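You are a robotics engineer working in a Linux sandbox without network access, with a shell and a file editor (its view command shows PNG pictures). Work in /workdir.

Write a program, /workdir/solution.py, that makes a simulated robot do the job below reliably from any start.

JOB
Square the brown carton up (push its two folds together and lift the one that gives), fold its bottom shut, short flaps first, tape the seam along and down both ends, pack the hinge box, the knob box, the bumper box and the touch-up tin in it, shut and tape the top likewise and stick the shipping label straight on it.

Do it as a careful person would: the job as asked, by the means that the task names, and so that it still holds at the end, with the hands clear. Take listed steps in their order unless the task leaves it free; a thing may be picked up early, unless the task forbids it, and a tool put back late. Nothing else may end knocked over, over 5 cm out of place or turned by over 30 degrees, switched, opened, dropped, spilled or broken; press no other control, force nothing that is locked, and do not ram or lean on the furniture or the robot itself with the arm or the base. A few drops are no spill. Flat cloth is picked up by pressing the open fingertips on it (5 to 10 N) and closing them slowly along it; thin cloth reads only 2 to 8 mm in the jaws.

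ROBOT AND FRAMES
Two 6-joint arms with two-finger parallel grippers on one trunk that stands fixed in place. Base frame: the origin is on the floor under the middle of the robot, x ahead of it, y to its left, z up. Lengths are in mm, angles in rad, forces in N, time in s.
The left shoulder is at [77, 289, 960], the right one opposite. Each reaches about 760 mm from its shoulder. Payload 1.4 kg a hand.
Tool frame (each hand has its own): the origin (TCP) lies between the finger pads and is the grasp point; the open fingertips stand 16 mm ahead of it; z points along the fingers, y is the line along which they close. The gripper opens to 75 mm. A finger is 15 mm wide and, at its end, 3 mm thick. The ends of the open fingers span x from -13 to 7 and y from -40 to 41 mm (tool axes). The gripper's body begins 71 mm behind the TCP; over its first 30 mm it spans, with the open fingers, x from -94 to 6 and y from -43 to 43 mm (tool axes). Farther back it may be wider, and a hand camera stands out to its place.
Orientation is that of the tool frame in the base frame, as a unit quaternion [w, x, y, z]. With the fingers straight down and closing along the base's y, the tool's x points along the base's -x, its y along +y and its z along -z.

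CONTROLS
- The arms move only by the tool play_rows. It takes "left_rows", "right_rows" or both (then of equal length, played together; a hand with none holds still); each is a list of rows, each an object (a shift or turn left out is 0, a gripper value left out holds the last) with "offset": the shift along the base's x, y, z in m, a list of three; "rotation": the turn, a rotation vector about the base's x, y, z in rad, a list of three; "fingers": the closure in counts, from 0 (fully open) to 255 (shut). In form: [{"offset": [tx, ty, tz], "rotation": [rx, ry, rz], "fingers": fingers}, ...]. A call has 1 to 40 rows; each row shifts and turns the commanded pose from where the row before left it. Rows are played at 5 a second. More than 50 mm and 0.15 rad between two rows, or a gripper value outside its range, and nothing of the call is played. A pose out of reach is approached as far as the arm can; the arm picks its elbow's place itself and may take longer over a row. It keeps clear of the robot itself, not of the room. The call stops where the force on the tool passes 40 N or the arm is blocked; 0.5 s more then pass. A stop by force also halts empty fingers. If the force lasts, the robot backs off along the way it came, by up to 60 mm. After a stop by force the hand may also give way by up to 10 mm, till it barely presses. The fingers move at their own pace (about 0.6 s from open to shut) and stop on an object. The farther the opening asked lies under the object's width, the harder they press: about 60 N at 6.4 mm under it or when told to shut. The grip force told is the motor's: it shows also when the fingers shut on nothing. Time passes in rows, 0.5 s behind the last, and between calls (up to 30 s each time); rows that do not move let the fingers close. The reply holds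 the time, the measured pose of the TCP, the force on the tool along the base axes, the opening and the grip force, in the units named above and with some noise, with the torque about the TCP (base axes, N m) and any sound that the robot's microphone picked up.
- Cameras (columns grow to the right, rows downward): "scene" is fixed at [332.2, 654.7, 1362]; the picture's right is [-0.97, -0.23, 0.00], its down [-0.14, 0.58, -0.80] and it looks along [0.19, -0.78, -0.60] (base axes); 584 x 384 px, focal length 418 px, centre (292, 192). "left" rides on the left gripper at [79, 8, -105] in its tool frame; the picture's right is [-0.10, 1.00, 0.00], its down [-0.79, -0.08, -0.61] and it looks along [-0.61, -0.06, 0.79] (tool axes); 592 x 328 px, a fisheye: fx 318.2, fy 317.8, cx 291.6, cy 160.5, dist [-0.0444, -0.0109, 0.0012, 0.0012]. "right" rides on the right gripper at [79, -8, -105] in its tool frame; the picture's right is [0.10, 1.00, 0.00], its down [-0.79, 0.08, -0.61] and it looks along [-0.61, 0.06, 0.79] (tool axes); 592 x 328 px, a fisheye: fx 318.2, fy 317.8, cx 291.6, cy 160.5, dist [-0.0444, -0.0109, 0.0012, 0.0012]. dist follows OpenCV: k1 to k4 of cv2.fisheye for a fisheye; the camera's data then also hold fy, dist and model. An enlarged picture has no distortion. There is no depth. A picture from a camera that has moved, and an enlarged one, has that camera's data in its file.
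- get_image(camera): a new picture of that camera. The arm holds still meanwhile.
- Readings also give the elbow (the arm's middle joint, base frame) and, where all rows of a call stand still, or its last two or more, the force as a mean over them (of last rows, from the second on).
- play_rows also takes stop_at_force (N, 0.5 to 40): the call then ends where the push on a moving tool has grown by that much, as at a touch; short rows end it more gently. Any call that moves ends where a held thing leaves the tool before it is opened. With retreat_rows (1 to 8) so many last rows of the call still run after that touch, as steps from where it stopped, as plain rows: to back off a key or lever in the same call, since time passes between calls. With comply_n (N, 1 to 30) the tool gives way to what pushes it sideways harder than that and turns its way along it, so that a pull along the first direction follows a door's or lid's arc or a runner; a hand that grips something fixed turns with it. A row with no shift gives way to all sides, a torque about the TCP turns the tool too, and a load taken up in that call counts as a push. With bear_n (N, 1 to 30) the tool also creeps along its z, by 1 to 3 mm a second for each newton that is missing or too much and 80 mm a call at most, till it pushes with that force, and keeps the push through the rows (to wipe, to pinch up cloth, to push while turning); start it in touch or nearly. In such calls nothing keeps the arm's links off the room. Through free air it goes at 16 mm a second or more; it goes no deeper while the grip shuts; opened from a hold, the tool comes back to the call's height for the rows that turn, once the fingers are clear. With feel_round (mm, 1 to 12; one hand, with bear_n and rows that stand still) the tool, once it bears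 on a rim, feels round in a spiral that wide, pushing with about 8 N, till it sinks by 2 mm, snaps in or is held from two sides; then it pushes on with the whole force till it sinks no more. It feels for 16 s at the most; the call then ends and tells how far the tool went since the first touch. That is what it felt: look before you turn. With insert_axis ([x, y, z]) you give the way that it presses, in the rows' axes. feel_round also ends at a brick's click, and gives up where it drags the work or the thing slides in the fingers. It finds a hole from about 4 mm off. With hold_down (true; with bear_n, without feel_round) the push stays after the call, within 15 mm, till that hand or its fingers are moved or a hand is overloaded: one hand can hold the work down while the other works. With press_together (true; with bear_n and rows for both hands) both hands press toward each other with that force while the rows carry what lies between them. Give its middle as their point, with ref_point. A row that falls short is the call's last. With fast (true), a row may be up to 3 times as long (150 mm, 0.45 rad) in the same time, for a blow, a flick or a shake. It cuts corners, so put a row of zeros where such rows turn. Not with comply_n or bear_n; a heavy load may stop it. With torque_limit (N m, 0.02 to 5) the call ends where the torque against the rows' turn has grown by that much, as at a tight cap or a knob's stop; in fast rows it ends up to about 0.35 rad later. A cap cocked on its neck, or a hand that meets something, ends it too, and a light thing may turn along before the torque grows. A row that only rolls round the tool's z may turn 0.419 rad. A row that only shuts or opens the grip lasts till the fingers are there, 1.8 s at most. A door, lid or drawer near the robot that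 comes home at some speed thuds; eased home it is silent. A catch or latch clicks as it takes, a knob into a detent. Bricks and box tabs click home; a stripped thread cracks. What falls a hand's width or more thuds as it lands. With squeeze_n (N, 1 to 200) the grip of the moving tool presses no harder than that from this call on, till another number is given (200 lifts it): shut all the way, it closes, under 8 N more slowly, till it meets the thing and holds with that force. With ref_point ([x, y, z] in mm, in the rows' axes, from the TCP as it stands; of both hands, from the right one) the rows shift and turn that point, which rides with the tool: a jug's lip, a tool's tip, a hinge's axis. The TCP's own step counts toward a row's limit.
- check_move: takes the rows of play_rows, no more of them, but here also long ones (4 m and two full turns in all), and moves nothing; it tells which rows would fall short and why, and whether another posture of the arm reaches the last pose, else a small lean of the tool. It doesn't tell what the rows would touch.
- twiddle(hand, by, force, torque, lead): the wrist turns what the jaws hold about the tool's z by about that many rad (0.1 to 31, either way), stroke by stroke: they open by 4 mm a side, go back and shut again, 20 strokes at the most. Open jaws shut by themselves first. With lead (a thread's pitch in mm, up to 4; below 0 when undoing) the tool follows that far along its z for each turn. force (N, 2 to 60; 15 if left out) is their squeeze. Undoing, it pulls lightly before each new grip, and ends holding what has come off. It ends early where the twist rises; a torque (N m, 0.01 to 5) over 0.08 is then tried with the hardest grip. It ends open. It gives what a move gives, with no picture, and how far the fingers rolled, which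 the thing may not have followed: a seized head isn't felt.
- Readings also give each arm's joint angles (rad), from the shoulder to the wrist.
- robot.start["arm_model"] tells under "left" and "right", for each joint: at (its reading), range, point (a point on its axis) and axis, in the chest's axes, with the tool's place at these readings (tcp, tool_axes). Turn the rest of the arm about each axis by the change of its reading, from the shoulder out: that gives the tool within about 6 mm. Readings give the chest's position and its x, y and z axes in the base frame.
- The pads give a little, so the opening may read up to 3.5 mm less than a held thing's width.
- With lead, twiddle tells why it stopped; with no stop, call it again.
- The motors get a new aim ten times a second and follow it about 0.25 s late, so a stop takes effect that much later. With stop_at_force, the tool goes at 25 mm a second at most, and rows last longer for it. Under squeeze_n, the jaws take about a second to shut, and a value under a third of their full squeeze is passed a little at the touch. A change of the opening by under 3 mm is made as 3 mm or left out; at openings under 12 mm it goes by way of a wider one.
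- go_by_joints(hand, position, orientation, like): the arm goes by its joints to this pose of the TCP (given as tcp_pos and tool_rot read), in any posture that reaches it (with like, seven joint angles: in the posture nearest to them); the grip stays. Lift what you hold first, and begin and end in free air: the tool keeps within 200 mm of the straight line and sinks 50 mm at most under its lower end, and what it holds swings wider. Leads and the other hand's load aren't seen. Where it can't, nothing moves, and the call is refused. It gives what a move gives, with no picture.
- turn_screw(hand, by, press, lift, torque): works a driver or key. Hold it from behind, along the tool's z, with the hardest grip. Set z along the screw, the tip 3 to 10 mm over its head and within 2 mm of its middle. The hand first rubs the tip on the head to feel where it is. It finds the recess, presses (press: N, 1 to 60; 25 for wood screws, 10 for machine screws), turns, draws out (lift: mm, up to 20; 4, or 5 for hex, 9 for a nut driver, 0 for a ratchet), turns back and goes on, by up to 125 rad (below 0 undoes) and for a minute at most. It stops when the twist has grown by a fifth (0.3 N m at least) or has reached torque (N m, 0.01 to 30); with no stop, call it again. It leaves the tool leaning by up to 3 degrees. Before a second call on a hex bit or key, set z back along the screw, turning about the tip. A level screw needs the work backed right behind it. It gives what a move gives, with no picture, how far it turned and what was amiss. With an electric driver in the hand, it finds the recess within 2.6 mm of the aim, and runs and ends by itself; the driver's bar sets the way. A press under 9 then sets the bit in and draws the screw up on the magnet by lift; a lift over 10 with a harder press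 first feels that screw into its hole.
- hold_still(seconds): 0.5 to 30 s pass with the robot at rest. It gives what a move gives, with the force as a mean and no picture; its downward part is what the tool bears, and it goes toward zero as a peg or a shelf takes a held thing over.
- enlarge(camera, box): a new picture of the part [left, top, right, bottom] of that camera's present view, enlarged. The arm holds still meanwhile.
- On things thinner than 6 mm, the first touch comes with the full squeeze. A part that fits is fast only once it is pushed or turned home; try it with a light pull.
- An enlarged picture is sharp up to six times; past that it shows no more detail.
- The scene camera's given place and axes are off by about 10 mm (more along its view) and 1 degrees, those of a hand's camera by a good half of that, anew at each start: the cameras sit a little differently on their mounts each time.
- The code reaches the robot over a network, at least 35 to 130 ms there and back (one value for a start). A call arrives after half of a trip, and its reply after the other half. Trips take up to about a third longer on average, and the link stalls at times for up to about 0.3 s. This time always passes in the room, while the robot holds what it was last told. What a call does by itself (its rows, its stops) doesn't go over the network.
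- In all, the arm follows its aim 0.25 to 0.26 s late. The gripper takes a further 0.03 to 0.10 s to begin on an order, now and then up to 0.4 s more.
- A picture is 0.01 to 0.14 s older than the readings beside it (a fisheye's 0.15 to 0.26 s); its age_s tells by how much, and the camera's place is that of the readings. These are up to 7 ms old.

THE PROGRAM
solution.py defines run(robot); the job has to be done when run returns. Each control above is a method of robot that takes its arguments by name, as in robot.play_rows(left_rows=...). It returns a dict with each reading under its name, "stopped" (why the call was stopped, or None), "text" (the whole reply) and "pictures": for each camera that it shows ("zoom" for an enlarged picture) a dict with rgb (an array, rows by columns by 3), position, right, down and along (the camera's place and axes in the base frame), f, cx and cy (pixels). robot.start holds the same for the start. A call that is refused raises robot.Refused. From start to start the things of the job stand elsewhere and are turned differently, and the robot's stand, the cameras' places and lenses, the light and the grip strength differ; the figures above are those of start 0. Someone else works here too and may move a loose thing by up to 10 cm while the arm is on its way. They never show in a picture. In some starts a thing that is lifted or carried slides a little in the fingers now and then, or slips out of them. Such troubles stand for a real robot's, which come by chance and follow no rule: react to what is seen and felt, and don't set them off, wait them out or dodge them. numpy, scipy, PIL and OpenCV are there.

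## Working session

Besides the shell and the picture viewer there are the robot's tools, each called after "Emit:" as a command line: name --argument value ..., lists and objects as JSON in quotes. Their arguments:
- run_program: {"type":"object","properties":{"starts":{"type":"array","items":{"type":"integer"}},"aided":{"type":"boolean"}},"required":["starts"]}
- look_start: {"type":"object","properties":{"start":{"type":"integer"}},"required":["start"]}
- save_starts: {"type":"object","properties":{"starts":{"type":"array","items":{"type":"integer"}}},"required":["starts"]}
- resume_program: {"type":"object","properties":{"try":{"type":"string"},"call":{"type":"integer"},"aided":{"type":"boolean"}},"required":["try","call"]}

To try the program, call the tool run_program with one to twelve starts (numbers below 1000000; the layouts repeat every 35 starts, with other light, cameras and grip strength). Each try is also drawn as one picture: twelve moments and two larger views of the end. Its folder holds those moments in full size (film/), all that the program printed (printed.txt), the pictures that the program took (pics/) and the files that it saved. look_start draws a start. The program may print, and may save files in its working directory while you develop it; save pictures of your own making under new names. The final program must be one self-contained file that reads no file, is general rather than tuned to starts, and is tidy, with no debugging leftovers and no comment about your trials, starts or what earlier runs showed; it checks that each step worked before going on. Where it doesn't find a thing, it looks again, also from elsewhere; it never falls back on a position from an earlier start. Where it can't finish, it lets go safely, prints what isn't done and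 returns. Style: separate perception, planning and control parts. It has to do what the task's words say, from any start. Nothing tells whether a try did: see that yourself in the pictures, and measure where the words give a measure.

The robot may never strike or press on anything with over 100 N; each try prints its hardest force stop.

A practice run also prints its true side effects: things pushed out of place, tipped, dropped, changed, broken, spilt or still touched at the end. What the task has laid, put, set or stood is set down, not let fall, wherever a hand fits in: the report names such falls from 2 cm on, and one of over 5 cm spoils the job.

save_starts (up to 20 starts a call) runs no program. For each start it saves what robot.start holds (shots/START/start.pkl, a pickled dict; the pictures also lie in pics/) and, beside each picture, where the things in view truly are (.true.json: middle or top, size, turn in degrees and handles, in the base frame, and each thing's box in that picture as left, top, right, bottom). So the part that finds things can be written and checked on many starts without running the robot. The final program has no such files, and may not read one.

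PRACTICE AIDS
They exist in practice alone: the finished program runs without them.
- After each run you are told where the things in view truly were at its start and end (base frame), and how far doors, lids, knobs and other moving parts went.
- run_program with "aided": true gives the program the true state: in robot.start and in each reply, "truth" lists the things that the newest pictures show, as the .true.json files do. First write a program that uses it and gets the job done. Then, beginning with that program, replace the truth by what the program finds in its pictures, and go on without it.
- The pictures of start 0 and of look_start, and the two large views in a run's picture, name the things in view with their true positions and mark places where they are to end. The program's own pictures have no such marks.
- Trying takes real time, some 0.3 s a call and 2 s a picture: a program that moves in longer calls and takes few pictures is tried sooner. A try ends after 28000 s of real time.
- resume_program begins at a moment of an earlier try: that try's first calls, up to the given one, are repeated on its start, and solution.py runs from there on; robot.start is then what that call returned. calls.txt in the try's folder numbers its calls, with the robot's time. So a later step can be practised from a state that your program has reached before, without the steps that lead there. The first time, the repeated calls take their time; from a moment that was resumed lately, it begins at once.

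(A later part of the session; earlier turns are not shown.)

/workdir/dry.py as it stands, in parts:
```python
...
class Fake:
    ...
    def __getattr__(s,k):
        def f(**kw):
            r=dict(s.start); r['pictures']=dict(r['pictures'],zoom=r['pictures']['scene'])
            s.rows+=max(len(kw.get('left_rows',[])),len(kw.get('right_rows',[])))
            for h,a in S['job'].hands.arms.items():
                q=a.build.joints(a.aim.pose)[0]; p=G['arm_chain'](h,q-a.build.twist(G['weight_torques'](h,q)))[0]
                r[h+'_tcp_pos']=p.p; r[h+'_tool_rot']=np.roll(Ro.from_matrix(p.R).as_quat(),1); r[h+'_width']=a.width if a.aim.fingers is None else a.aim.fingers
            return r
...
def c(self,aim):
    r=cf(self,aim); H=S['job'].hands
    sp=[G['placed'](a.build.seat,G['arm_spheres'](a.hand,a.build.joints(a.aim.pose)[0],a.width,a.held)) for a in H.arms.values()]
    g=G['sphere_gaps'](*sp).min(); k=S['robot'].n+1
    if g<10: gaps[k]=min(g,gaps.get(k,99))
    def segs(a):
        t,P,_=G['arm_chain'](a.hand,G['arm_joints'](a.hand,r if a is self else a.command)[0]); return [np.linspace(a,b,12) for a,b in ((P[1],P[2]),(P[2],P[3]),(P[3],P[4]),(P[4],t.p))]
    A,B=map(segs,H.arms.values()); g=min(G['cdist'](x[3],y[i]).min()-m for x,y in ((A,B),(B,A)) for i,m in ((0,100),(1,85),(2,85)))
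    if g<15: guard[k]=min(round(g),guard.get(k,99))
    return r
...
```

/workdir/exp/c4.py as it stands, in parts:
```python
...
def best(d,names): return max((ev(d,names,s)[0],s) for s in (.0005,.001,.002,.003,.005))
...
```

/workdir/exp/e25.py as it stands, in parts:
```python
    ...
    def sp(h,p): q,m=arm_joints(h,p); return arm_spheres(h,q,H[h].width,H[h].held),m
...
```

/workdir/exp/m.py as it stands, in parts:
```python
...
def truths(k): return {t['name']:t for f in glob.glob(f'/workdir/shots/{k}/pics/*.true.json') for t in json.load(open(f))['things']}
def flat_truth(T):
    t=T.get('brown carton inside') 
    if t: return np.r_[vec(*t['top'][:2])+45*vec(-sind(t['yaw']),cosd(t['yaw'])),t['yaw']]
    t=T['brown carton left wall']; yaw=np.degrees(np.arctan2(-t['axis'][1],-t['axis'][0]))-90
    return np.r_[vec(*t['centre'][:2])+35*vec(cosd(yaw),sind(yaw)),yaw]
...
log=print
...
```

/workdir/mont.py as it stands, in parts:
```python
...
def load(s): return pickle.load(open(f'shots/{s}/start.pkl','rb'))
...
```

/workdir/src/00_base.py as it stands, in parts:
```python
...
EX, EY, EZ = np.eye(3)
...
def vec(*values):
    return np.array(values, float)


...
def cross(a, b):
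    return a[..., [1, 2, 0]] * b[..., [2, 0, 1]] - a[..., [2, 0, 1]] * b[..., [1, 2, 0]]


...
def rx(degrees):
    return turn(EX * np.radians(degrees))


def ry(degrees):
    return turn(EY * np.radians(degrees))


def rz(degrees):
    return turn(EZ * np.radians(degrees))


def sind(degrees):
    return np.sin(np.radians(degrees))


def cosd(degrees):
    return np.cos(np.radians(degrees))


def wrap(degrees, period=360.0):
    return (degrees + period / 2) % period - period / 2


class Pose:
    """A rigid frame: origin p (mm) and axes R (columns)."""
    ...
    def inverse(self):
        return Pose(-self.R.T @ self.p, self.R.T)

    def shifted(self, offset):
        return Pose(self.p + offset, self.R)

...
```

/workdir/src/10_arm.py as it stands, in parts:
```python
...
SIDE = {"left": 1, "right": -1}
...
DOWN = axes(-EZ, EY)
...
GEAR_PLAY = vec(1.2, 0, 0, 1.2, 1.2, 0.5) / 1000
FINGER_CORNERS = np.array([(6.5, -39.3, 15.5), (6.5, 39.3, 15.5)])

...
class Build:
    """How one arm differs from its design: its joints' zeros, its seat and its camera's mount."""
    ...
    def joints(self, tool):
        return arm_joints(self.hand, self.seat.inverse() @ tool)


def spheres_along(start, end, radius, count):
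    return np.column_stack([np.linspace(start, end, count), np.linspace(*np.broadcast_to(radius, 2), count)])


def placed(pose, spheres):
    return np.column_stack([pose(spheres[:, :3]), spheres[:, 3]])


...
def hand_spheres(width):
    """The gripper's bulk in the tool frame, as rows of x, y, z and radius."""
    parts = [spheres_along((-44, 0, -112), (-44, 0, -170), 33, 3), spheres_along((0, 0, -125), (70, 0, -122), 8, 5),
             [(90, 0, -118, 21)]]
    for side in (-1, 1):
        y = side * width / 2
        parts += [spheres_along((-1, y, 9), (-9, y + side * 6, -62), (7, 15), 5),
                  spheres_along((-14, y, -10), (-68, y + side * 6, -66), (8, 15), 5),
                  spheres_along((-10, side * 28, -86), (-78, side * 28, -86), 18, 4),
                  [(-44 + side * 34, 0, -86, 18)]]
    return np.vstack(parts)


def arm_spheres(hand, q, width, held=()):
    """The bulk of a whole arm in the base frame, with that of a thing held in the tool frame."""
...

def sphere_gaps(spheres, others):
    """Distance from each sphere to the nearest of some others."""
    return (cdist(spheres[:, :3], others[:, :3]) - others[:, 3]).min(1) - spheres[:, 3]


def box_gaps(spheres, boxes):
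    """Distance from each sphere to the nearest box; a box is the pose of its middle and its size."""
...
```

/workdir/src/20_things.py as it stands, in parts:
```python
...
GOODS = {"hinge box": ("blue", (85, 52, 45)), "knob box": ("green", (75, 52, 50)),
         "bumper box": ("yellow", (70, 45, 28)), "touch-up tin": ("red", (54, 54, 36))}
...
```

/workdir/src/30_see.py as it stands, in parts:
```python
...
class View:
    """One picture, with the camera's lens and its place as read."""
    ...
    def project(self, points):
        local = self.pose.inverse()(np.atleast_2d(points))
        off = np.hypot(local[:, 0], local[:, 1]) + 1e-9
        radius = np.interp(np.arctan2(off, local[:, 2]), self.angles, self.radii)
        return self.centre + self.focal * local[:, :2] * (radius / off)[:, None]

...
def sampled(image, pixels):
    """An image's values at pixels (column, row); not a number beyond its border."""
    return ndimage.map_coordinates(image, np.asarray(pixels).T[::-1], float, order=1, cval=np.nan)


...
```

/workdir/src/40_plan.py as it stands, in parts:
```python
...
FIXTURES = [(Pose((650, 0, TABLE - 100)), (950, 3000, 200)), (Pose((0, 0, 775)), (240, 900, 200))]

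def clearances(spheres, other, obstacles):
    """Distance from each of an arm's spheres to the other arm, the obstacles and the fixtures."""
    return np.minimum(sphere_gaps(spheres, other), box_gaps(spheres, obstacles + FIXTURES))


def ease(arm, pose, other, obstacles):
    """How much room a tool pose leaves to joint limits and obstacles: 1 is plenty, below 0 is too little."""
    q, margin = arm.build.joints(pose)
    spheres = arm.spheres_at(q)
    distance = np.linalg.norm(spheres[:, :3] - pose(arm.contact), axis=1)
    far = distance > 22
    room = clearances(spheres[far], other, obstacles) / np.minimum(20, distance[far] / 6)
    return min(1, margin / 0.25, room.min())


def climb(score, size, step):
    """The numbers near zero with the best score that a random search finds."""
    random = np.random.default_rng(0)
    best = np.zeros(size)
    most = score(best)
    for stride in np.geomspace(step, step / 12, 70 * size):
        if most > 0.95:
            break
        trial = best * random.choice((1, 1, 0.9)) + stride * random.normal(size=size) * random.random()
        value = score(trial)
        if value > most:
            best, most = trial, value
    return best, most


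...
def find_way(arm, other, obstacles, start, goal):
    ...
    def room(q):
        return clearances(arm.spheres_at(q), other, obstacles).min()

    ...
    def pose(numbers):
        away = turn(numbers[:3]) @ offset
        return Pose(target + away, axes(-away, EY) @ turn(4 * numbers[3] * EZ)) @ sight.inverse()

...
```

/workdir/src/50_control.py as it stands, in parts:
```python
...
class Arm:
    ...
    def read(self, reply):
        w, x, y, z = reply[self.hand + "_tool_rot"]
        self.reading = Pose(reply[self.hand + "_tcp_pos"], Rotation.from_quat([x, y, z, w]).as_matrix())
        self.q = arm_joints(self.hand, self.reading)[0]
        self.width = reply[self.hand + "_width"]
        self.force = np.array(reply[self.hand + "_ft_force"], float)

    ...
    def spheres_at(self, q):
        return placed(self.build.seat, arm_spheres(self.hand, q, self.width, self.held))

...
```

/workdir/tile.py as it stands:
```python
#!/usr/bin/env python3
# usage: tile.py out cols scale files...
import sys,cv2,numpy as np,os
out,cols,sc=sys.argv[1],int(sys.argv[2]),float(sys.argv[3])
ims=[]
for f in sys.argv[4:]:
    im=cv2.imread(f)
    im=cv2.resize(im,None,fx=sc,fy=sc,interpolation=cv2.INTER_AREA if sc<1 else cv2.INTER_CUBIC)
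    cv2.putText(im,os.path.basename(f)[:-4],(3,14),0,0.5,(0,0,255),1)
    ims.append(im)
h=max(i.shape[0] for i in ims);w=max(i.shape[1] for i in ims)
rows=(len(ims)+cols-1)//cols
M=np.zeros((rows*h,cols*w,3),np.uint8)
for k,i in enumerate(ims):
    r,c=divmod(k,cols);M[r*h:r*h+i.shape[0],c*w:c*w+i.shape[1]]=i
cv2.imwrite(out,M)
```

```bash
cd /workdir && python3 -c "
exec(open('exp/m.py').read())
T=truths(3)
for k,t in T.items():
    if 'flap' in k or 'wall' in k: continue
    print({a:b for a,b in t.items() if a!='box'})
names={}
for s in range(35):
    for k in truths(s): names[k]=names.get(k,0)+1
print(names)
"
```

```text
{'name': 'brown carton', 'centre': [464.0, 142.0, 742.0], 'size': [240.0, 101.0, 4.0], 'yaw': -103.0, 'tilt': 0, 'foot_top_z': [740.0, 743.0]}
{'name': 'hinge box', 'centre': [415.0, -220.0, 762.0], 'size': [85.0, 52.0, 45.0], 'yaw': -132.0, 'tilt': 0, 'foot_top_z': [740.0, 785.0]}
{'name': 'brown carton inside', 'top': [421.0, 151.0, 828.0], 'size': [228.0, 158.0], 'yaw': -103.0}
{'name': 'knob box', 'centre': [307.0, -166.0, 765.0], 'size': [75.0, 52.0, 50.0], 'yaw': 161.0, 'tilt': 0, 'foot_top_z': [740.0, 790.0]}
{'name': 'bumper box', 'centre': [368.0, -339.0, 754.0], 'size': [70.0, 45.0, 28.0], 'yaw': 54.0, 'tilt': 0, 'foot_top_z': [740.0, 768.0]}
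{'name': 'touch-up tin', 'centre': [559.0, -402.0, 758.0], 'size': [54.0, 54.0, 36.0], 'yaw': 153.0, 'tilt': 0, 'foot_top_z': [740.0, 776.0]}
{'name': 'shipping label', 'centre': [603.0, -248.0, 815.0], 'size': [76.0, 114.0, 0.0], 'yaw': -105.0, 'tilt': 0, 'foot_top_z': [814.0, 816.0]}
{'name': 'orange profile block', 'centre': [320.0, -558.0, 761.0], 'size': [22.0, 80.0, 42.0], 'yaw': -90.0, 'tilt': 0, 'foot_top_z': [740.0, 782.0]}
{'name': 'green profile block', 'centre': [370.0, -500.0, 761.0], 'size': [22.0, 80.0, 42.0], 'yaw': -90.0, 'tilt': 0, 'foot_top_z': [740.0, 782.0]}
{'name': 'red profile block', 'centre': [430.0, -558.0, 761.0], 'size': [22.0, 80.0, 42.0], 'yaw': -90.0, 'tilt': 0, 'foot_top_z': [740.0, 782.0]}
{'name': 'yellow profile block', 'centre': [490.0, -500.0, 761.0], 'size': [22.0, 80.0, 42.0], 'yaw': -90.0, 'tilt': 0, 'foot_top_z': [740.0, 782.0]}
{'brown carton': 24, 'hinge box': 35, 'brown carton inside': 35, 'knob box': 35, 'bumper box': 35, 'touch-up tin': 35, 'shipping label': 35, 'brown carton front bottom flap': 35, 'brown carton left bottom flap': 33, 'brown carton back bottom flap': 33, 'orange profile block': 24, 'brown carton right bottom flap': 23, 'green profile block': 27, 'brown carton left wall': 26, 'brown carton back wall': 34, 'brown carton right wall': 19, 'brown carton left top flap': 13, 'brown carton front top flap': 12, 'brown carton back top flap': 9, 'red profile block': 17, 'yellow profile block': 10, 'red tape gun': 3, 'label feeder': 4, 'purple profile block': 2, 'wooden kit tray': 1, 'brown carton right top flap': 1}
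```

```bash
cd /workdir && cat > exp/lay.py <<'E'
exec(open('exp/m.py').read())
S=3.2
xs=np.arange(900,140,-S); ys=np.arange(660,-680,-S)
P=np.dstack(np.meshgrid(xs,ys,indexing='ij')); P=np.column_stack([P.reshape(-1,2),np.full(P.size//2,742.)])
def px(p): return (int((660-p[1])/S),int((900-p[0])/S))
for k in range(35):
    st=pickle.load(open(f'shots/{k}/start.pkl','rb')); v=View(st['pictures']['scene'],'scene')
    uv=v.project(P).reshape(len(xs),len(ys),2).astype(np.float32)
    im=cv2.remap(v.rgb,uv[...,0],uv[...,1],cv2.INTER_LINEAR)[...,::-1].copy()
    T=truths(k)
    def rect(c,size,yaw,col):
        pts=Pose((c[0],c[1],0),rz(yaw))([(a*size[0]/2,b*size[1]/2,0) for a,b in ((1,1),(1,-1),(-1,-1),(-1,1))]); cv2.polylines(im,[np.array([px(p) for p in pts])],True,col,1)
    for n,t in T.items():
        if 'carton' in n: continue
        rect(t['centre'],t['size'],t['yaw'],{'hinge box':(255,0,0),'knob box':(0,160,0),'bumper box':(0,255,255),'touch-up tin':(0,0,255),'shipping label':(255,255,255)}.get(n,(255,0,255)))
    x,y,yaw=flat_truth(T); rect(vec(x,y)+85*vec(cosd(yaw),sind(yaw)),(410,273),yaw,(0,0,0))
    cv2.circle(im,px((417,25)),3,(0,0,255),-1); cv2.circle(im,px((60,-300)),int(540/S),(80,80,80),1)
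    cv2.putText(im,str(k),(5,20),0,0.7,(0,0,255),2); cv2.imwrite(f'v/lay{k:02d}.png',im)
E
python3 exp/lay.py && ./tile.py v/a.png 4 1 v/lay0*.png v/lay1[0-5].png && ./tile.py v/b.png 4 1 v/lay1[6-9].png v/lay[23]*.png
```

```text
(no output)
```

View /workdir/v/a.png

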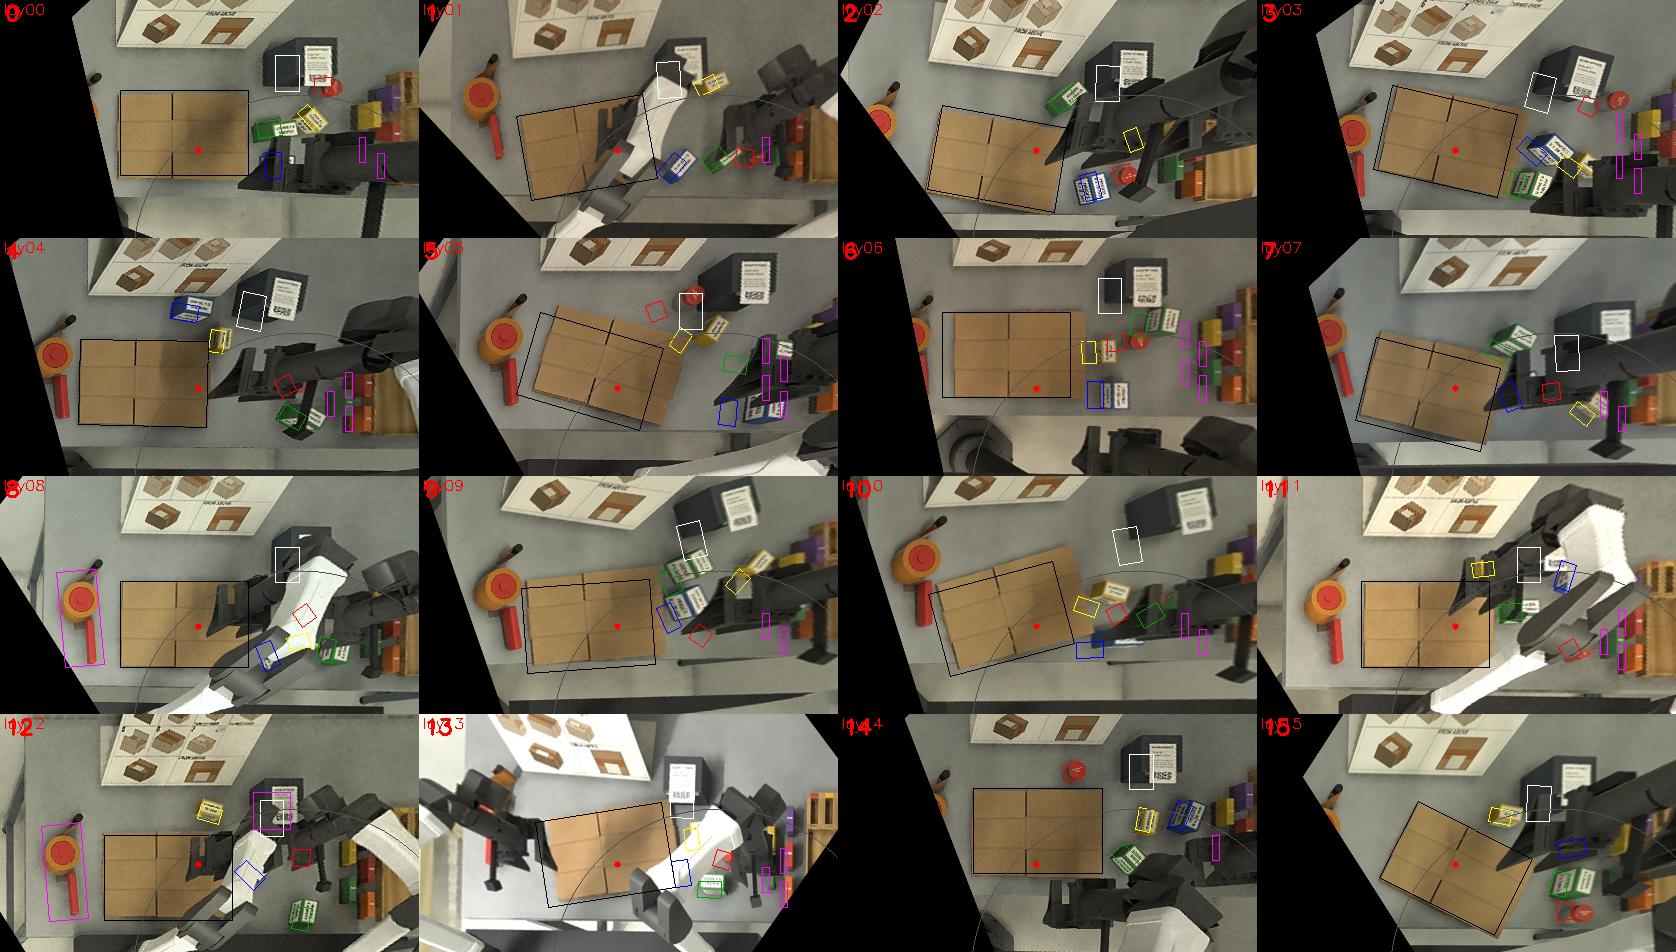

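View /workdir/v/b.png

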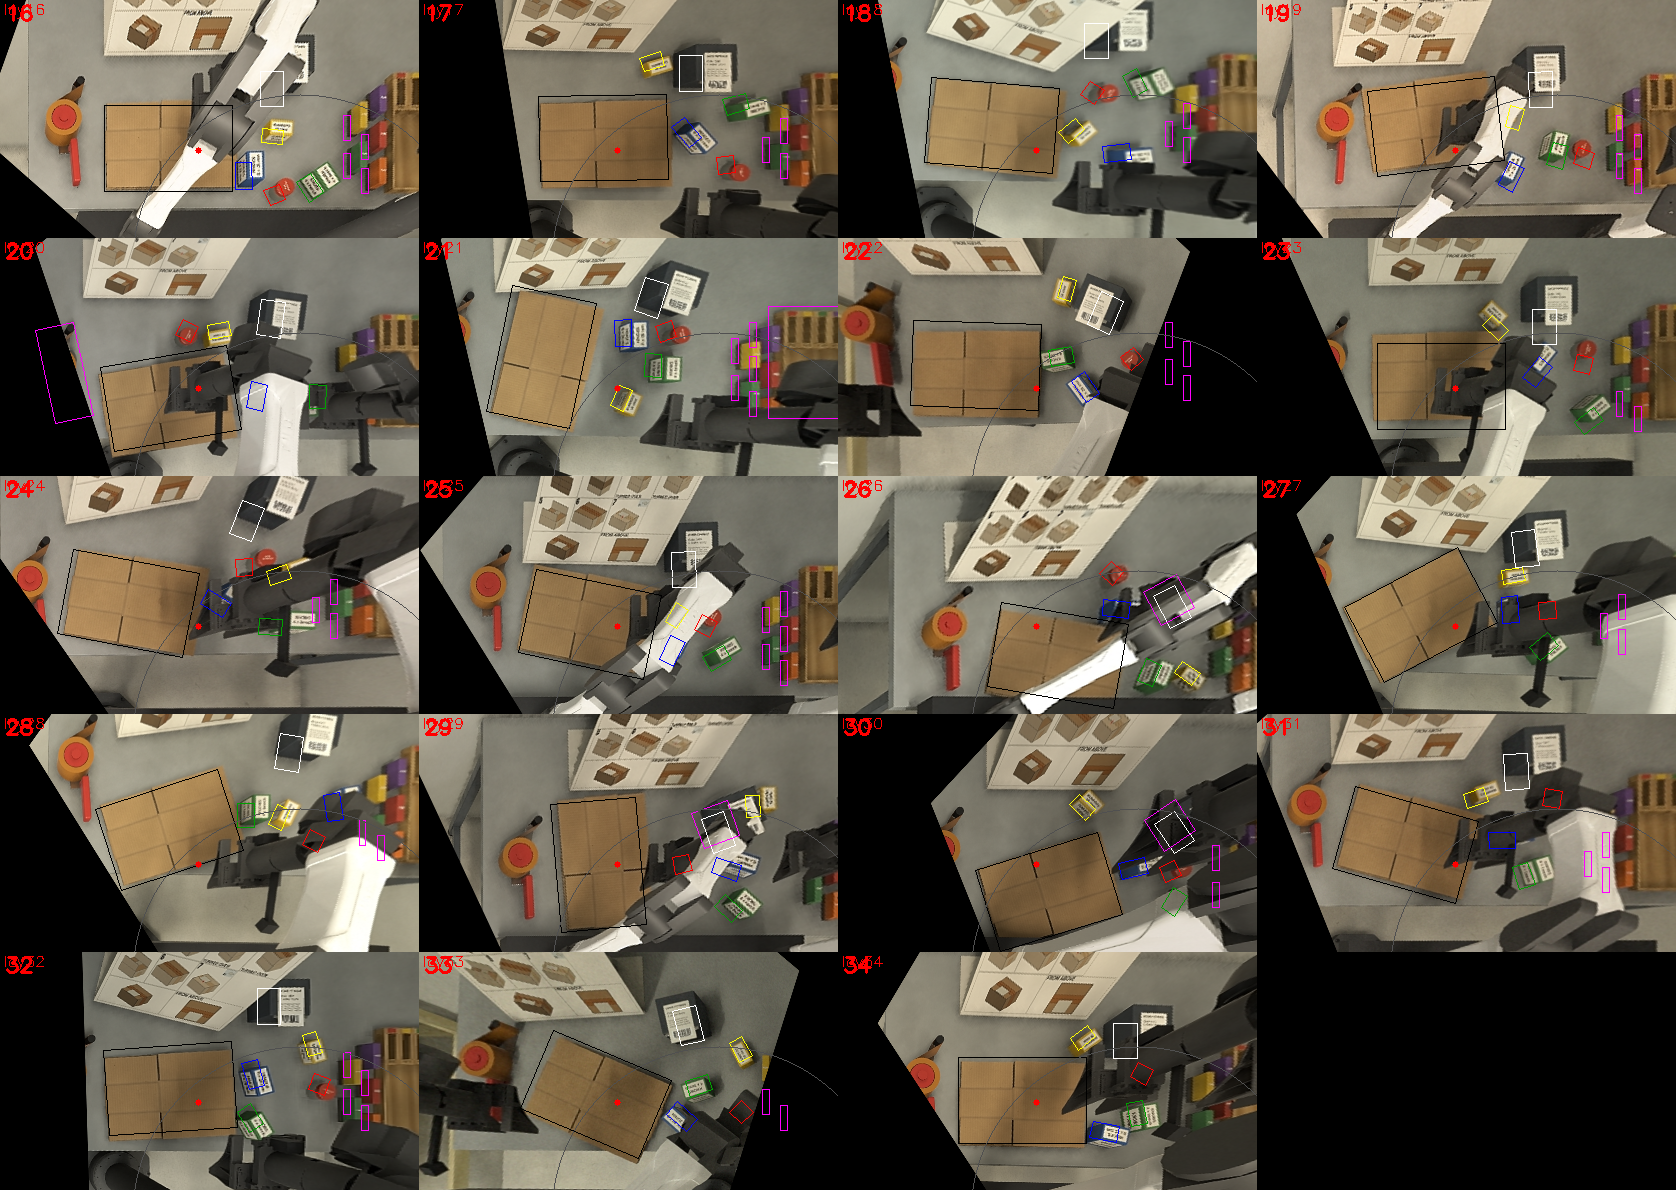

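```bash
cd /workdir && cat > exp/edge.py <<'E'
exec(open('exp/m.py').read())
off={'orange':(0,0),'green':(50,58),'red':(110,0),'yellow':(170,58)}
out={}
for k in range(35):
    st=pickle.load(open(f'shots/{k}/start.pkl','rb')); v=View(st['pictures']['scene'],'scene'); T=truths(k)
    xs=np.arange(150,450,3.); ys=np.arange(-450,450,10.)
    P=np.array([(x,y,740) for x in xs for y in ys]); L=np.log(sampled(v.colour[...,1],v.project(P))).reshape(len(xs),-1)
    d=np.nan_to_num(np.abs(L[3:]-L[:-3])); s=np.minimum(d,0.1).mean(1)
    b=[np.array(T[c+' profile block']['centre'][:2])-o for c,o in off.items() if c+' profile block' in T]
    lab=T['shipping label']
    print(k,'edge',xs[s.argmax()]+4,round(s.max(),2),'blk',b[0] if b else None,'cam',v.pose.p.round(),'flat',flat_truth(T).round(),'lab',lab['centre'][:2],lab['yaw'])
E
python3 exp/edge.py
```

```text
0 edge 325.0 0.06 blk [ 370. -558.] cam [ 332.  655. 1362.] flat [475. 155. -90.] lab [665.0, -260.0] -90.0
1 edge 268.0 0.08 blk [ 370. -508.] cam [-101.  564. 1882.] flat [414. 207. -80.] lab [644.0, -140.0] -87.0
2 edge 214.0 0.08 blk None cam [  97.  650. 1426.] flat [ 406.  230. -100.] lab [632.0, -204.0] -91.0
3 edge 232.0 0.08 blk [ 320. -558.] cam [ 294.  680. 1494.] flat [ 465.  141. -103.] lab [603.0, -248.0] -105.0
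4 edge 160.0 0.1 blk [ 320. -458.] cam [ 203. 1030. 1610.] flat [436. 285. -91.] lab [664.0, -146.0] -101.0
5 edge 289.0 0.09 blk [ 370. -508.] cam [  34.  910. 1561.] flat [ 496.  195. -106.] lab [665.0, -210.0] -90.0
6 edge 331.0 0.08 blk [ 420. -508.] cam [ 431.  556. 1566.] flat [525. 205. -90.] lab [715.0, -210.0] -90.0
7 edge 172.0 0.09 blk [ 320. -508.] cam [ 228.  680. 1384.] flat [ 421.  194. -104.] lab [531.0, -333.0] -88.0
8 edge 172.0 0.07 blk None cam [  48.  702. 1821.] flat [425. 155. -90.] lab [615.0, -260.0] -90.0
9 edge 307.0 0.08 blk [ 370. -508.] cam [ 172. 1066. 1542.] flat [413. 203. -86.] lab [693.0, -214.0] -76.0
10 edge 184.0 0.09 blk [ 370. -508.] cam [ 198. 1062. 1549.] flat [420. 219. -75.] lab [676.0, -267.0] -80.0
11 edge 199.0 0.08 blk [ 320. -508.] cam [-217. 1097. 1897.] flat [425. 205. -90.] lab [615.0, -210.0] -90.0
12 edge 193.0 0.09 blk None cam [ -98.  862. 2252.] flat [375. 205. -90.] lab [565.0, -210.0] -90.0
13 edge 241.0 0.09 blk [ 320. -508.] cam [ -98. -676. 1964.] flat [435. 148. -81.] lab [624.0, -183.0] -91.0
14 edge 379.0 0.07 blk [ 420. -608.] cam [ 321.  460. 1554.] flat [525. 105. -90.] lab [715.0, -310.0] -90.0
15 edge 211.0 0.07 blk None cam [ 107.  679. 1387.] flat [ 444.   98. -117.] lab [613.0, -241.0] -92.0
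16 edge 235.0 0.09 blk [ 320. -508.] cam [-295.  622. 1752.] flat [425. 205. -90.] lab [615.0, -210.0] -90.0
17 edge 262.0 0.07 blk [ 370. -508.] cam [ 396.  640. 1556.] flat [457. 155. -89.] lab [665.0, -210.0] -90.0
18 edge 319.0 0.07 blk [ 420. -458.] cam [ 393.  696. 1468.] flat [505. 252. -95.] lab [769.0, -168.0] -90.0
19 edge 244.0 0.09 blk [ 320. -558.] cam [-163.  790. 2246.] flat [486. 171. -83.] lab [613.0, -248.0] -89.0
20 edge 442.0 0.04 blk None cam [ 290.  574. 1624.] flat [372. 198. -80.] lab [641.0, -207.0] -98.0
21 edge 268.0 0.08 blk [ 370. -408.] cam [ 338.  726. 1538.] flat [435. 286. -12.] lab [709.0, -84.0] -108.0
22 edge 301.0 0.05 blk [ 420. -458.] cam [ 254. -565. 1608.] flat [496. 302. -92.] lab [660.0, -196.0] -114.0
23 edge 184.0 0.06 blk [ 320. -558.] cam [ 301.  441. 1644.] flat [425. 155. -90.] lab [615.0, -260.0] -90.0
24 edge 331.0 0.09 blk [ 420. -408.] cam [ 188.  703. 1472.] flat [ 508.  333. -101.] lab [756.0, -130.0] -112.0
25 edge 196.0 0.08 blk [ 270. -508.] cam [ -36.  589. 1910.] flat [ 443.  196. -102.] lab [600.0, -188.0] -88.0
26 edge 196.0 0.09 blk None cam [-434. 1429. 2205.] flat [ 339.   41. -100.] lab [481.0, -411.0] -62.0
27 edge 154.0 0.05 blk [ 370. -508.] cam [ 202.  632. 1508.] flat [415. 209. -62.] lab [667.0, -198.0] -83.0
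28 edge 163.0 0.05 blk [ 470. -558.] cam [ 225.  566. 1545.] flat [503. 199. -72.] lab [775.0, -266.0] -99.0
29 edge 190.0 0.09 blk None cam [-105.  853. 2196.] flat [333.  79.   5.] lab [521.0, -299.0] -70.0
30 edge 190.0 0.04 blk [ 270. -608.] cam [  94.  573. 1370.] flat [305.  66. -73.] lab [521.0, -417.0] -56.0
31 edge 286.0 0.08 blk [ 370. -458.] cam [ 141.  876. 1777.] flat [ 504.  267. -106.] lab [715.0, -171.0] -87.0
32 edge 259.0 0.08 blk [ 370. -508.] cam [ 439.  629. 1530.] flat [456. 199. -86.] lab [726.0, -201.0] -90.0
33 edge 265.0 0.07 blk [ 370. -508.] cam [ 261. -654. 1587.] flat [ 477.  172. -113.] lab [664.0, -202.0] -76.0
34 edge 280.0 0.06 blk None cam [ 120.  602. 1383.] flat [425. 155. -90.] lab [615.0, -260.0] -90.0
```

```bash
cd /workdir
cat > exp/c8.py <<'E'
exec(open('exp/m.py').read())
def ev(W,t,a,off,z0,z1,flip=0):
    mm=9;low=[];
    for k,(ang,z) in enumerate(((0,z0),(0,z0+25),(25,max(z0,z1)+35),(50,max(z0,z1)+45),(75,max(z0,z1)+35),(90,z1+20),(90,z1))):
        B=Pose((W[0],W[1],z),ry(ang)); l=999
        for h,s in SIDE.items():
            P=B@Pose((off[0],s*123.7,off[1]),ry(a)@rz(s*t)@rx(-90*s)@rz(flip)@DOWN)@Pose((-4,0,-16))
            q,m=Build(h).joints(P); mm=min(mm,m); sp=arm_spheres(h,q,45); l=min(l,(sp[:,2]-sp[:,3]).min())
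        low.append(l)
    return mm,low[0],low[-1]
for name,z0,z1,offs in (('T1',829,876,[(0,25),(0,45)]),('T2',876,829,[(0,0),(-25,15),(-45,15)]),('T3',829,795,[(-22,25),(-22,45)])):
    print(name)
    for off in offs:
        res=[]
        for t in range(15,55,5):
            for a in range(-10,55,5):
                r=np.array([ev(W,t,a,off,z0,z1) for W in ((380,25),(420,25),(470,25))]); res.append((min(r[:,0].min()/0.25,(r[:,1:].min()-750)/50),t,a,r[:,0],r[1,1:]))
        for r in sorted(res,key=lambda r:-r[0])[:3]: print(off,'%.2f'%r[0],*r[1:])
E
python3 exp/c8.py
```

```text
T1
(0, 25) 0.38 20 20 [0.09 0.22 0.11] [787.49 800.89]
(0, 25) 0.36 15 20 [0.12 0.13 0.09] [783.66 790.97]
(0, 25) 0.23 25 20 [0.06 0.21 0.11] [791.45 811.11]
(0, 45) 0.35 15 15 [0.09 0.13 0.1 ] [807.24 791.41]
(0, 45) 0.21 20 15 [0.05 0.2  0.13] [810.2  801.63]
(0, 45) 0.10 20 20 [0.16 0.21 0.02] [807.49 800.49]
T2
(0, 0) 0.65 35 25 [0.23 0.35 0.18] [821.86 783.54]
(0, 0) 0.60 40 25 [0.21 0.32 0.15] [826.89 792.07]
(0, 0) 0.48 45 25 [0.21 0.3  0.12] [831.35 800.62]
(-25, 15) 0.56 20 20 [0.14 0.21 0.2 ] [824.99 779.09]
(-25, 15) 0.47 25 20 [0.12 0.26 0.2 ] [828.94 789.31]
(-25, 15) 0.41 20 25 [0.2  0.22 0.1 ] [822.6  778.33]
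(-45, 15) 0.34 15 20 [0.09 0.12 0.13] [821.55 789.17]
(-45, 15) 0.26 20 20 [0.07 0.2  0.15] [825.39 799.09]
(-45, 15) 0.24 20 25 [0.19 0.21 0.06] [823.   798.33]
T3
(-22, 25) 0.20 30 25 [0.06 0.22 0.11] [795.31 761.02]
(-22, 25) 0.09 35 25 [0.02 0.19 0.09] [800.31 771.05]
(-22, 25) -0.00 25 25 [0.09 0.25 0.13] [790.37 750.97]
(-22, 45) 0.06 30 20 [0.01 0.17 0.13] [815.92 762.16]
(-22, 45) 0.01 25 20 [0.05 0.2  0.14] [811.88 751.72]
(-22, 45) 0.01 30 25 [0.15 0.24 0.  ] [815.3  760.62]
```

```bash
cd /workdir && cat > exp/c9.py <<'E'
exec(open('exp/m.py').read())
b=Build('right')
rows=[]
for k in range(35):
    T=truths(k)
    for n,(c,size) in GOODS.items():
        t=T[n]; p=vec(*t['centre'][:2],740+size[2]-8); best=None
        for yaw in ([t['yaw'],t['yaw']+180] if 'box' in n else range(0,360,30)):
            for ly in range(-60,61,5):
                for lx in range(-40,41,5):
                    cost=abs(ly)+2.5*abs(lx)
                    if best and cost>=best[0]: continue
                    R=rz(yaw)@rx(lx)@ry(ly)@DOWN
                    if min(b.joints(Pose(p+(0,0,u),R))[1] for u in (0,40))>0.1: best=(cost,ly,lx)
        d=np.hypot(p[0]-60,p[1]+300)
        if not best or best[0]>0: rows.append((round(d),k,n,p[:2],round(wrap(t['yaw']-np.degrees(np.arctan2(p[1]+300,p[0]-60)),180)),best))
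for r in sorted(rows,key=lambda r:r[0]): print(*r)
E
python3 exp/c9.py
```

```text
472 32 hinge box [ 508. -151.] -2 (5.0, -5, 0)
480 21 knob box [492. -90.] -28 (5.0, -5, 0)
482 19 bumper box [ 523. -165.] -31 (5.0, -5, 0)
499 6 bumper box [ 534. -143.] -16 (10.0, -10, 0)
501 14 bumper box [ 561. -321.] -9 (10.0, -10, 0)
506 9 bumper box [ 562. -360.] -35 (10.0, -10, 0)
509 24 hinge box [492. -31.] 26 (10.0, -10, 0)
510 7 knob box [ 534. -113.] 39 (15.0, -15, 0)
513 28 bumper box [ 569. -233.] -31 (15.0, -15, 0)
521 9 knob box [ 557. -145.] 11 (15.0, -15, 0)
521 11 hinge box [ 580. -326.] -15 (15.0, -15, 0)
523 22 knob box [522. -55.] 72 (5.0, 5, 0)
526 5 bumper box [ 572. -178.] -46 (15.0, -15, 0)
527 24 bumper box [ 583. -232.] -79 (12.5, 0, -5)
532 33 bumper box [ 588. -369.] 36 (20.0, -20, 0)
533 14 hinge box [ 575. -438.] -6 (20.0, -20, 0)
536 26 touch-up tin [ 589. -216.] 39 (10.0, 10, 0)
539 27 bumper box [ 581. -160.] 84 (25.0, 0, -10)
542 15 bumper box [ 571. -119.] 59 (20.0, 20, 0)
543 28 knob box [ 575. -127.] -19 (20.0, -20, 0)
547 32 bumper box [ 606. -339.] 22 (20.0, -20, 0)
551 28 hinge box [ 601. -407.] 21 (25.0, -25, 0)
556 29 bumper box [ 605. -409.] 13 (25.0, -25, 0)
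562 18 touch-up tin [ 603. -154.] -50 (25.0, -25, 0)
564 6 knob box [ 624. -304.] -11 (25.0, -25, 0)
567 1 bumper box [ 626. -260.] -69 (25.0, 0, -10)
567 21 touch-up tin [ 601. -130.] 1 (25.0, -25, 0)
569 0 touch-up tin [ 624. -376.] 12 (25.0, -25, 0)
569 30 bumper box [ 601. -123.] 28 (25.0, -25, 0)
570 31 touch-up tin [ 630. -286.] 78 (25.0, -25, 0)
574 2 knob box [581. -60.] -73 (37.5, 0, -15)
574 18 knob box [ 634. -291.] 28 (30.0, -30, 0)
575 4 bumper box [569. -33.] -36 (30.0, -30, 0)
576 24 touch-up tin [ 607. -121.] 75 (30.0, -30, 0)
586 23 bumper box [ 612. -104.] 26 (30.0, -30, 0)
590 11 bumper box [601. -64.] 72 (42.5, 5, 15)
592 12 bumper box [578. -13.] 45 (40.0, -40, 0)
592 34 bumper box [ 625. -124.] -70 (42.5, 5, -15)
602 20 bumper box [603. -41.] 74 (50.0, 0, 20)
616 21 hinge box [595.   6.] -28 (40.0, -40, 0)
627 31 bumper box [631. -40.] 85 (75.0, 0, -30)
637 5 touch-up tin [ 665. -100.] 1 (45.0, -45, 0)
653 20 touch-up tin [603.  62.] -63 (45.0, -45, 0)
676 17 bumper box [702. -87.] 89 (105.0, -5, 40)
687 14 touch-up tin [714. -90.] 88 (55.0, -55, 0)
705 4 hinge box [661.  69.] 48 (135.0, -60, -30)
714 22 bumper box [737. -73.] -36 (135.0, -60, 30)
```

```bash
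cd /workdir && python3 - <<'E'
import re
p='src/10_arm.py'; s=open(p).read()
s=s.replace('''    """The gripper's bulk in the tool frame, as rows of x, y, z and radius."""
    parts = [spheres_along((-44, 0, -112), (-44, 0, -170), 33, 3), spheres_along((0, 0, -125), (70, 0, -122), 8, 5),
             [(90, 0, -118, 21)]]''','''    """The gripper's bulk in the tool frame, as rows of x, y, z and radius; the first is the grasp point."""
    parts = [[(0, 0, 0, 0), (90, 0, -118, 21)], spheres_along((-44, 0, -112), (-44, 0, -170), 33, 3),
             spheres_along((0, 0, -125), (70, 0, -122), 8, 5)]''')
s=s.replace('''def sphere_gaps(spheres, others):
    """Distance from each sphere to the nearest of some others."""
    return (cdist(spheres[:, :3], others[:, :3]) - others[:, 3]).min(1) - spheres[:, 3]
''','''def arm_gap(one, other):
    """Distance between two arms' spheres, less what the robot keeps between a grasp point and the other's links."""
    gaps = cdist(one[:, :3], other[:, :3]) - other[:, 3] - one[:, 3:]
    return min(gaps.min(), gaps[0, -LINK_SPHERES:].min() - GUARD, gaps[-LINK_SPHERES:, 0].min() - GUARD)
''')
s=s.replace('''FINGER_CORNERS =''','''LINK_SPHERES, GUARD = 13, 50.0
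FINGER_CORNERS =''')
open(p,'w').write(s)
p='src/40_plan.py'; s=open(p).read()
a=s.index('def clearances'); b=s.index('def climb')
s=s[:a]+'''def ease(arm, pose, other, obstacles):
    """How much room a tool pose leaves to joint limits, the other arm and obstacles: 1 is plenty, below 0 too little."""
    q, margin = arm.build.joints(pose)
    if margin < 0:
        return margin / 0.05 - 2
    spheres = arm.spheres_at(q)
    distance = np.linalg.norm(spheres[:, :3] - pose(arm.contact), axis=1)
    far = distance > 22
    room = box_gaps(spheres[far], obstacles + FIXTURES) / np.minimum(20, distance[far] / 6)
    return min(1, margin / 0.25, arm_gap(spheres, other) / 20, room.min())


'''+s[b:]
s=s.replace('''        return clearances(arm.spheres_at(q), other, obstacles).min()''','''        spheres = arm.spheres_at(q)
        return min(arm_gap(spheres, other), box_gaps(spheres, obstacles + FIXTURES).min())''')
open(p,'w').write(s)
s=open('dry.py').read().replace("g=G['sphere_gaps'](*sp).min()","g=G['arm_gap'](*sp)"); open('dry.py','w').write(s)
E
cat > exp/c10.py <<'E'
exec(open('exp/m.py').read())
from scipy.optimize import minimize
ROL=vec(141,-50,0); T=Pose((-55,-16,-3),rz(180)@DOWN)
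def gun_at(P,d,psi):
    gx=-(cosd(psi)*d+sind(psi)*EZ); gy=-sind(psi)*d+cosd(psi)*EZ
    R=np.column_stack([gx,gy,np.cross(gx,gy)]); return Pose(P-R@ROL,R)
held=(placed(T.inverse(),np.vstack([spheres_along((-145,-16,0),(-35,-16,0),18,5),[(32+28*cosd(a),7+28*sind(a),0,32) for a in range(0,360,60)],[(141,-50,16,14),(141,-50,-16,14),(100,-25,0,30)]])),)
bl,br=Build('left'),Build('right')
def ev(x,z,v,show=False):
    y,az,a1,l1,a2,l2=v; TOP=Pose((x,y,z),rz(az)); d=TOP.R[:,0]
    G=lambda s,h,psi: gun_at(TOP((s,0,h)),d,psi)@T
    hold=lambda s,y,az,lean,up=0: TOP@Pose((s,y,up),rz(az)@ry(-lean)@DOWN)@Pose((-6,0,-16))
    st=[(G(-160,-45,90),hold(40,0,a1,l1)),(G(-136,-45,90),hold(40,0,a1,l1)),(G(-136,12,90),hold(40,0,a1,l1)),(G(-55,12,88),hold(40,0,a1,l1)),(G(-55,12,88),hold(-20,-63,a2,l2)),(G(30,12,65),hold(-20,-63,a2,l2)),(G(136,12,42),hold(-20,-63,a2,l2)),(G(140,-78,42),hold(-20,-63,a2,l2)),(G(165,-78,62),hold(-20,-63,a2,l2))]
    r=[]
    for L,R in st:
        ql,ml=bl.joints(L); qr,mr=br.joints(R); A=placed(bl.seat,arm_spheres('left',ql,22,held)); B=placed(br.seat,arm_spheres('right',qr,75))
        Bf=B[np.linalg.norm(B[:,:3]-R.p,axis=1)>90]
        r.append((ml/0.25,mr/0.25,arm_gap(A,B)/25,box_gaps(Bf,[(TOP.shifted((0,0,-100)),(248,178,200))]+FIXTURES).min()/12,box_gaps(A[-18:],FIXTURES).min()/25))
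    if show: print(np.array(r).min(0),np.array(r).argmin(0))
    return np.min(r)
for z in (929,845):
    for x in (390,417,450,475):
        v0=vec(25,29,62,56,65,52); sc=vec(30,8,10,6,10,6)
        u,s=climb(lambda u: min(ev(x,z,v0+u*sc),.9)-0.03*u@u,6,1.2)
        print(z,x,'nominal %.2f'%ev(x,z,v0),'best',(v0+u*sc).round(),end=' '); ev(x,z,v0+u*sc,True)
E
python3 exp/c10.py
```

```text
929 390 nominal 0.45 best [25. 28. 68. 54. 82. 53.] [1.74 1.48 0.9  3.11 1.49] [7 4 4 0 0]
929 417 nominal 0.45 best [29. 28. 68. 55. 82. 54.] [1.07 1.16 0.9  3.11 1.49] [6 4 4 0 0]
929 450 nominal 0.42 best [14. 31. 70. 57. 75. 51.] [0.71 0.79 0.71 3.11 1.49] [6 4 4 0 0]
929 475 nominal -0.21 best [32. 35. 65. 64. 68. 51.] [0.48 0.52 0.48 2.73 1.49] [6 4 2 0 0]
845 390 nominal 0.45 best [27. 31. 68. 54. 82. 54.] [1.33 1.8  0.9  3.11 1.49] [1 4 4 0 0]
845 417 nominal 0.45 best [25. 29. 68. 56. 82. 55.] [1.45 1.85 0.9  3.09 1.49] [1 4 4 0 0]
845 450 nominal 0.45 best [19. 30. 68. 57. 83. 53.] [1.09 1.2  0.9  3.05 1.49] [6 4 3 0 0]
845 475 nominal 0.33 best [30. 32. 66. 58. 77. 52.] [0.75 0.76 0.75 2.84 1.49] [6 4 4 0 0]
```

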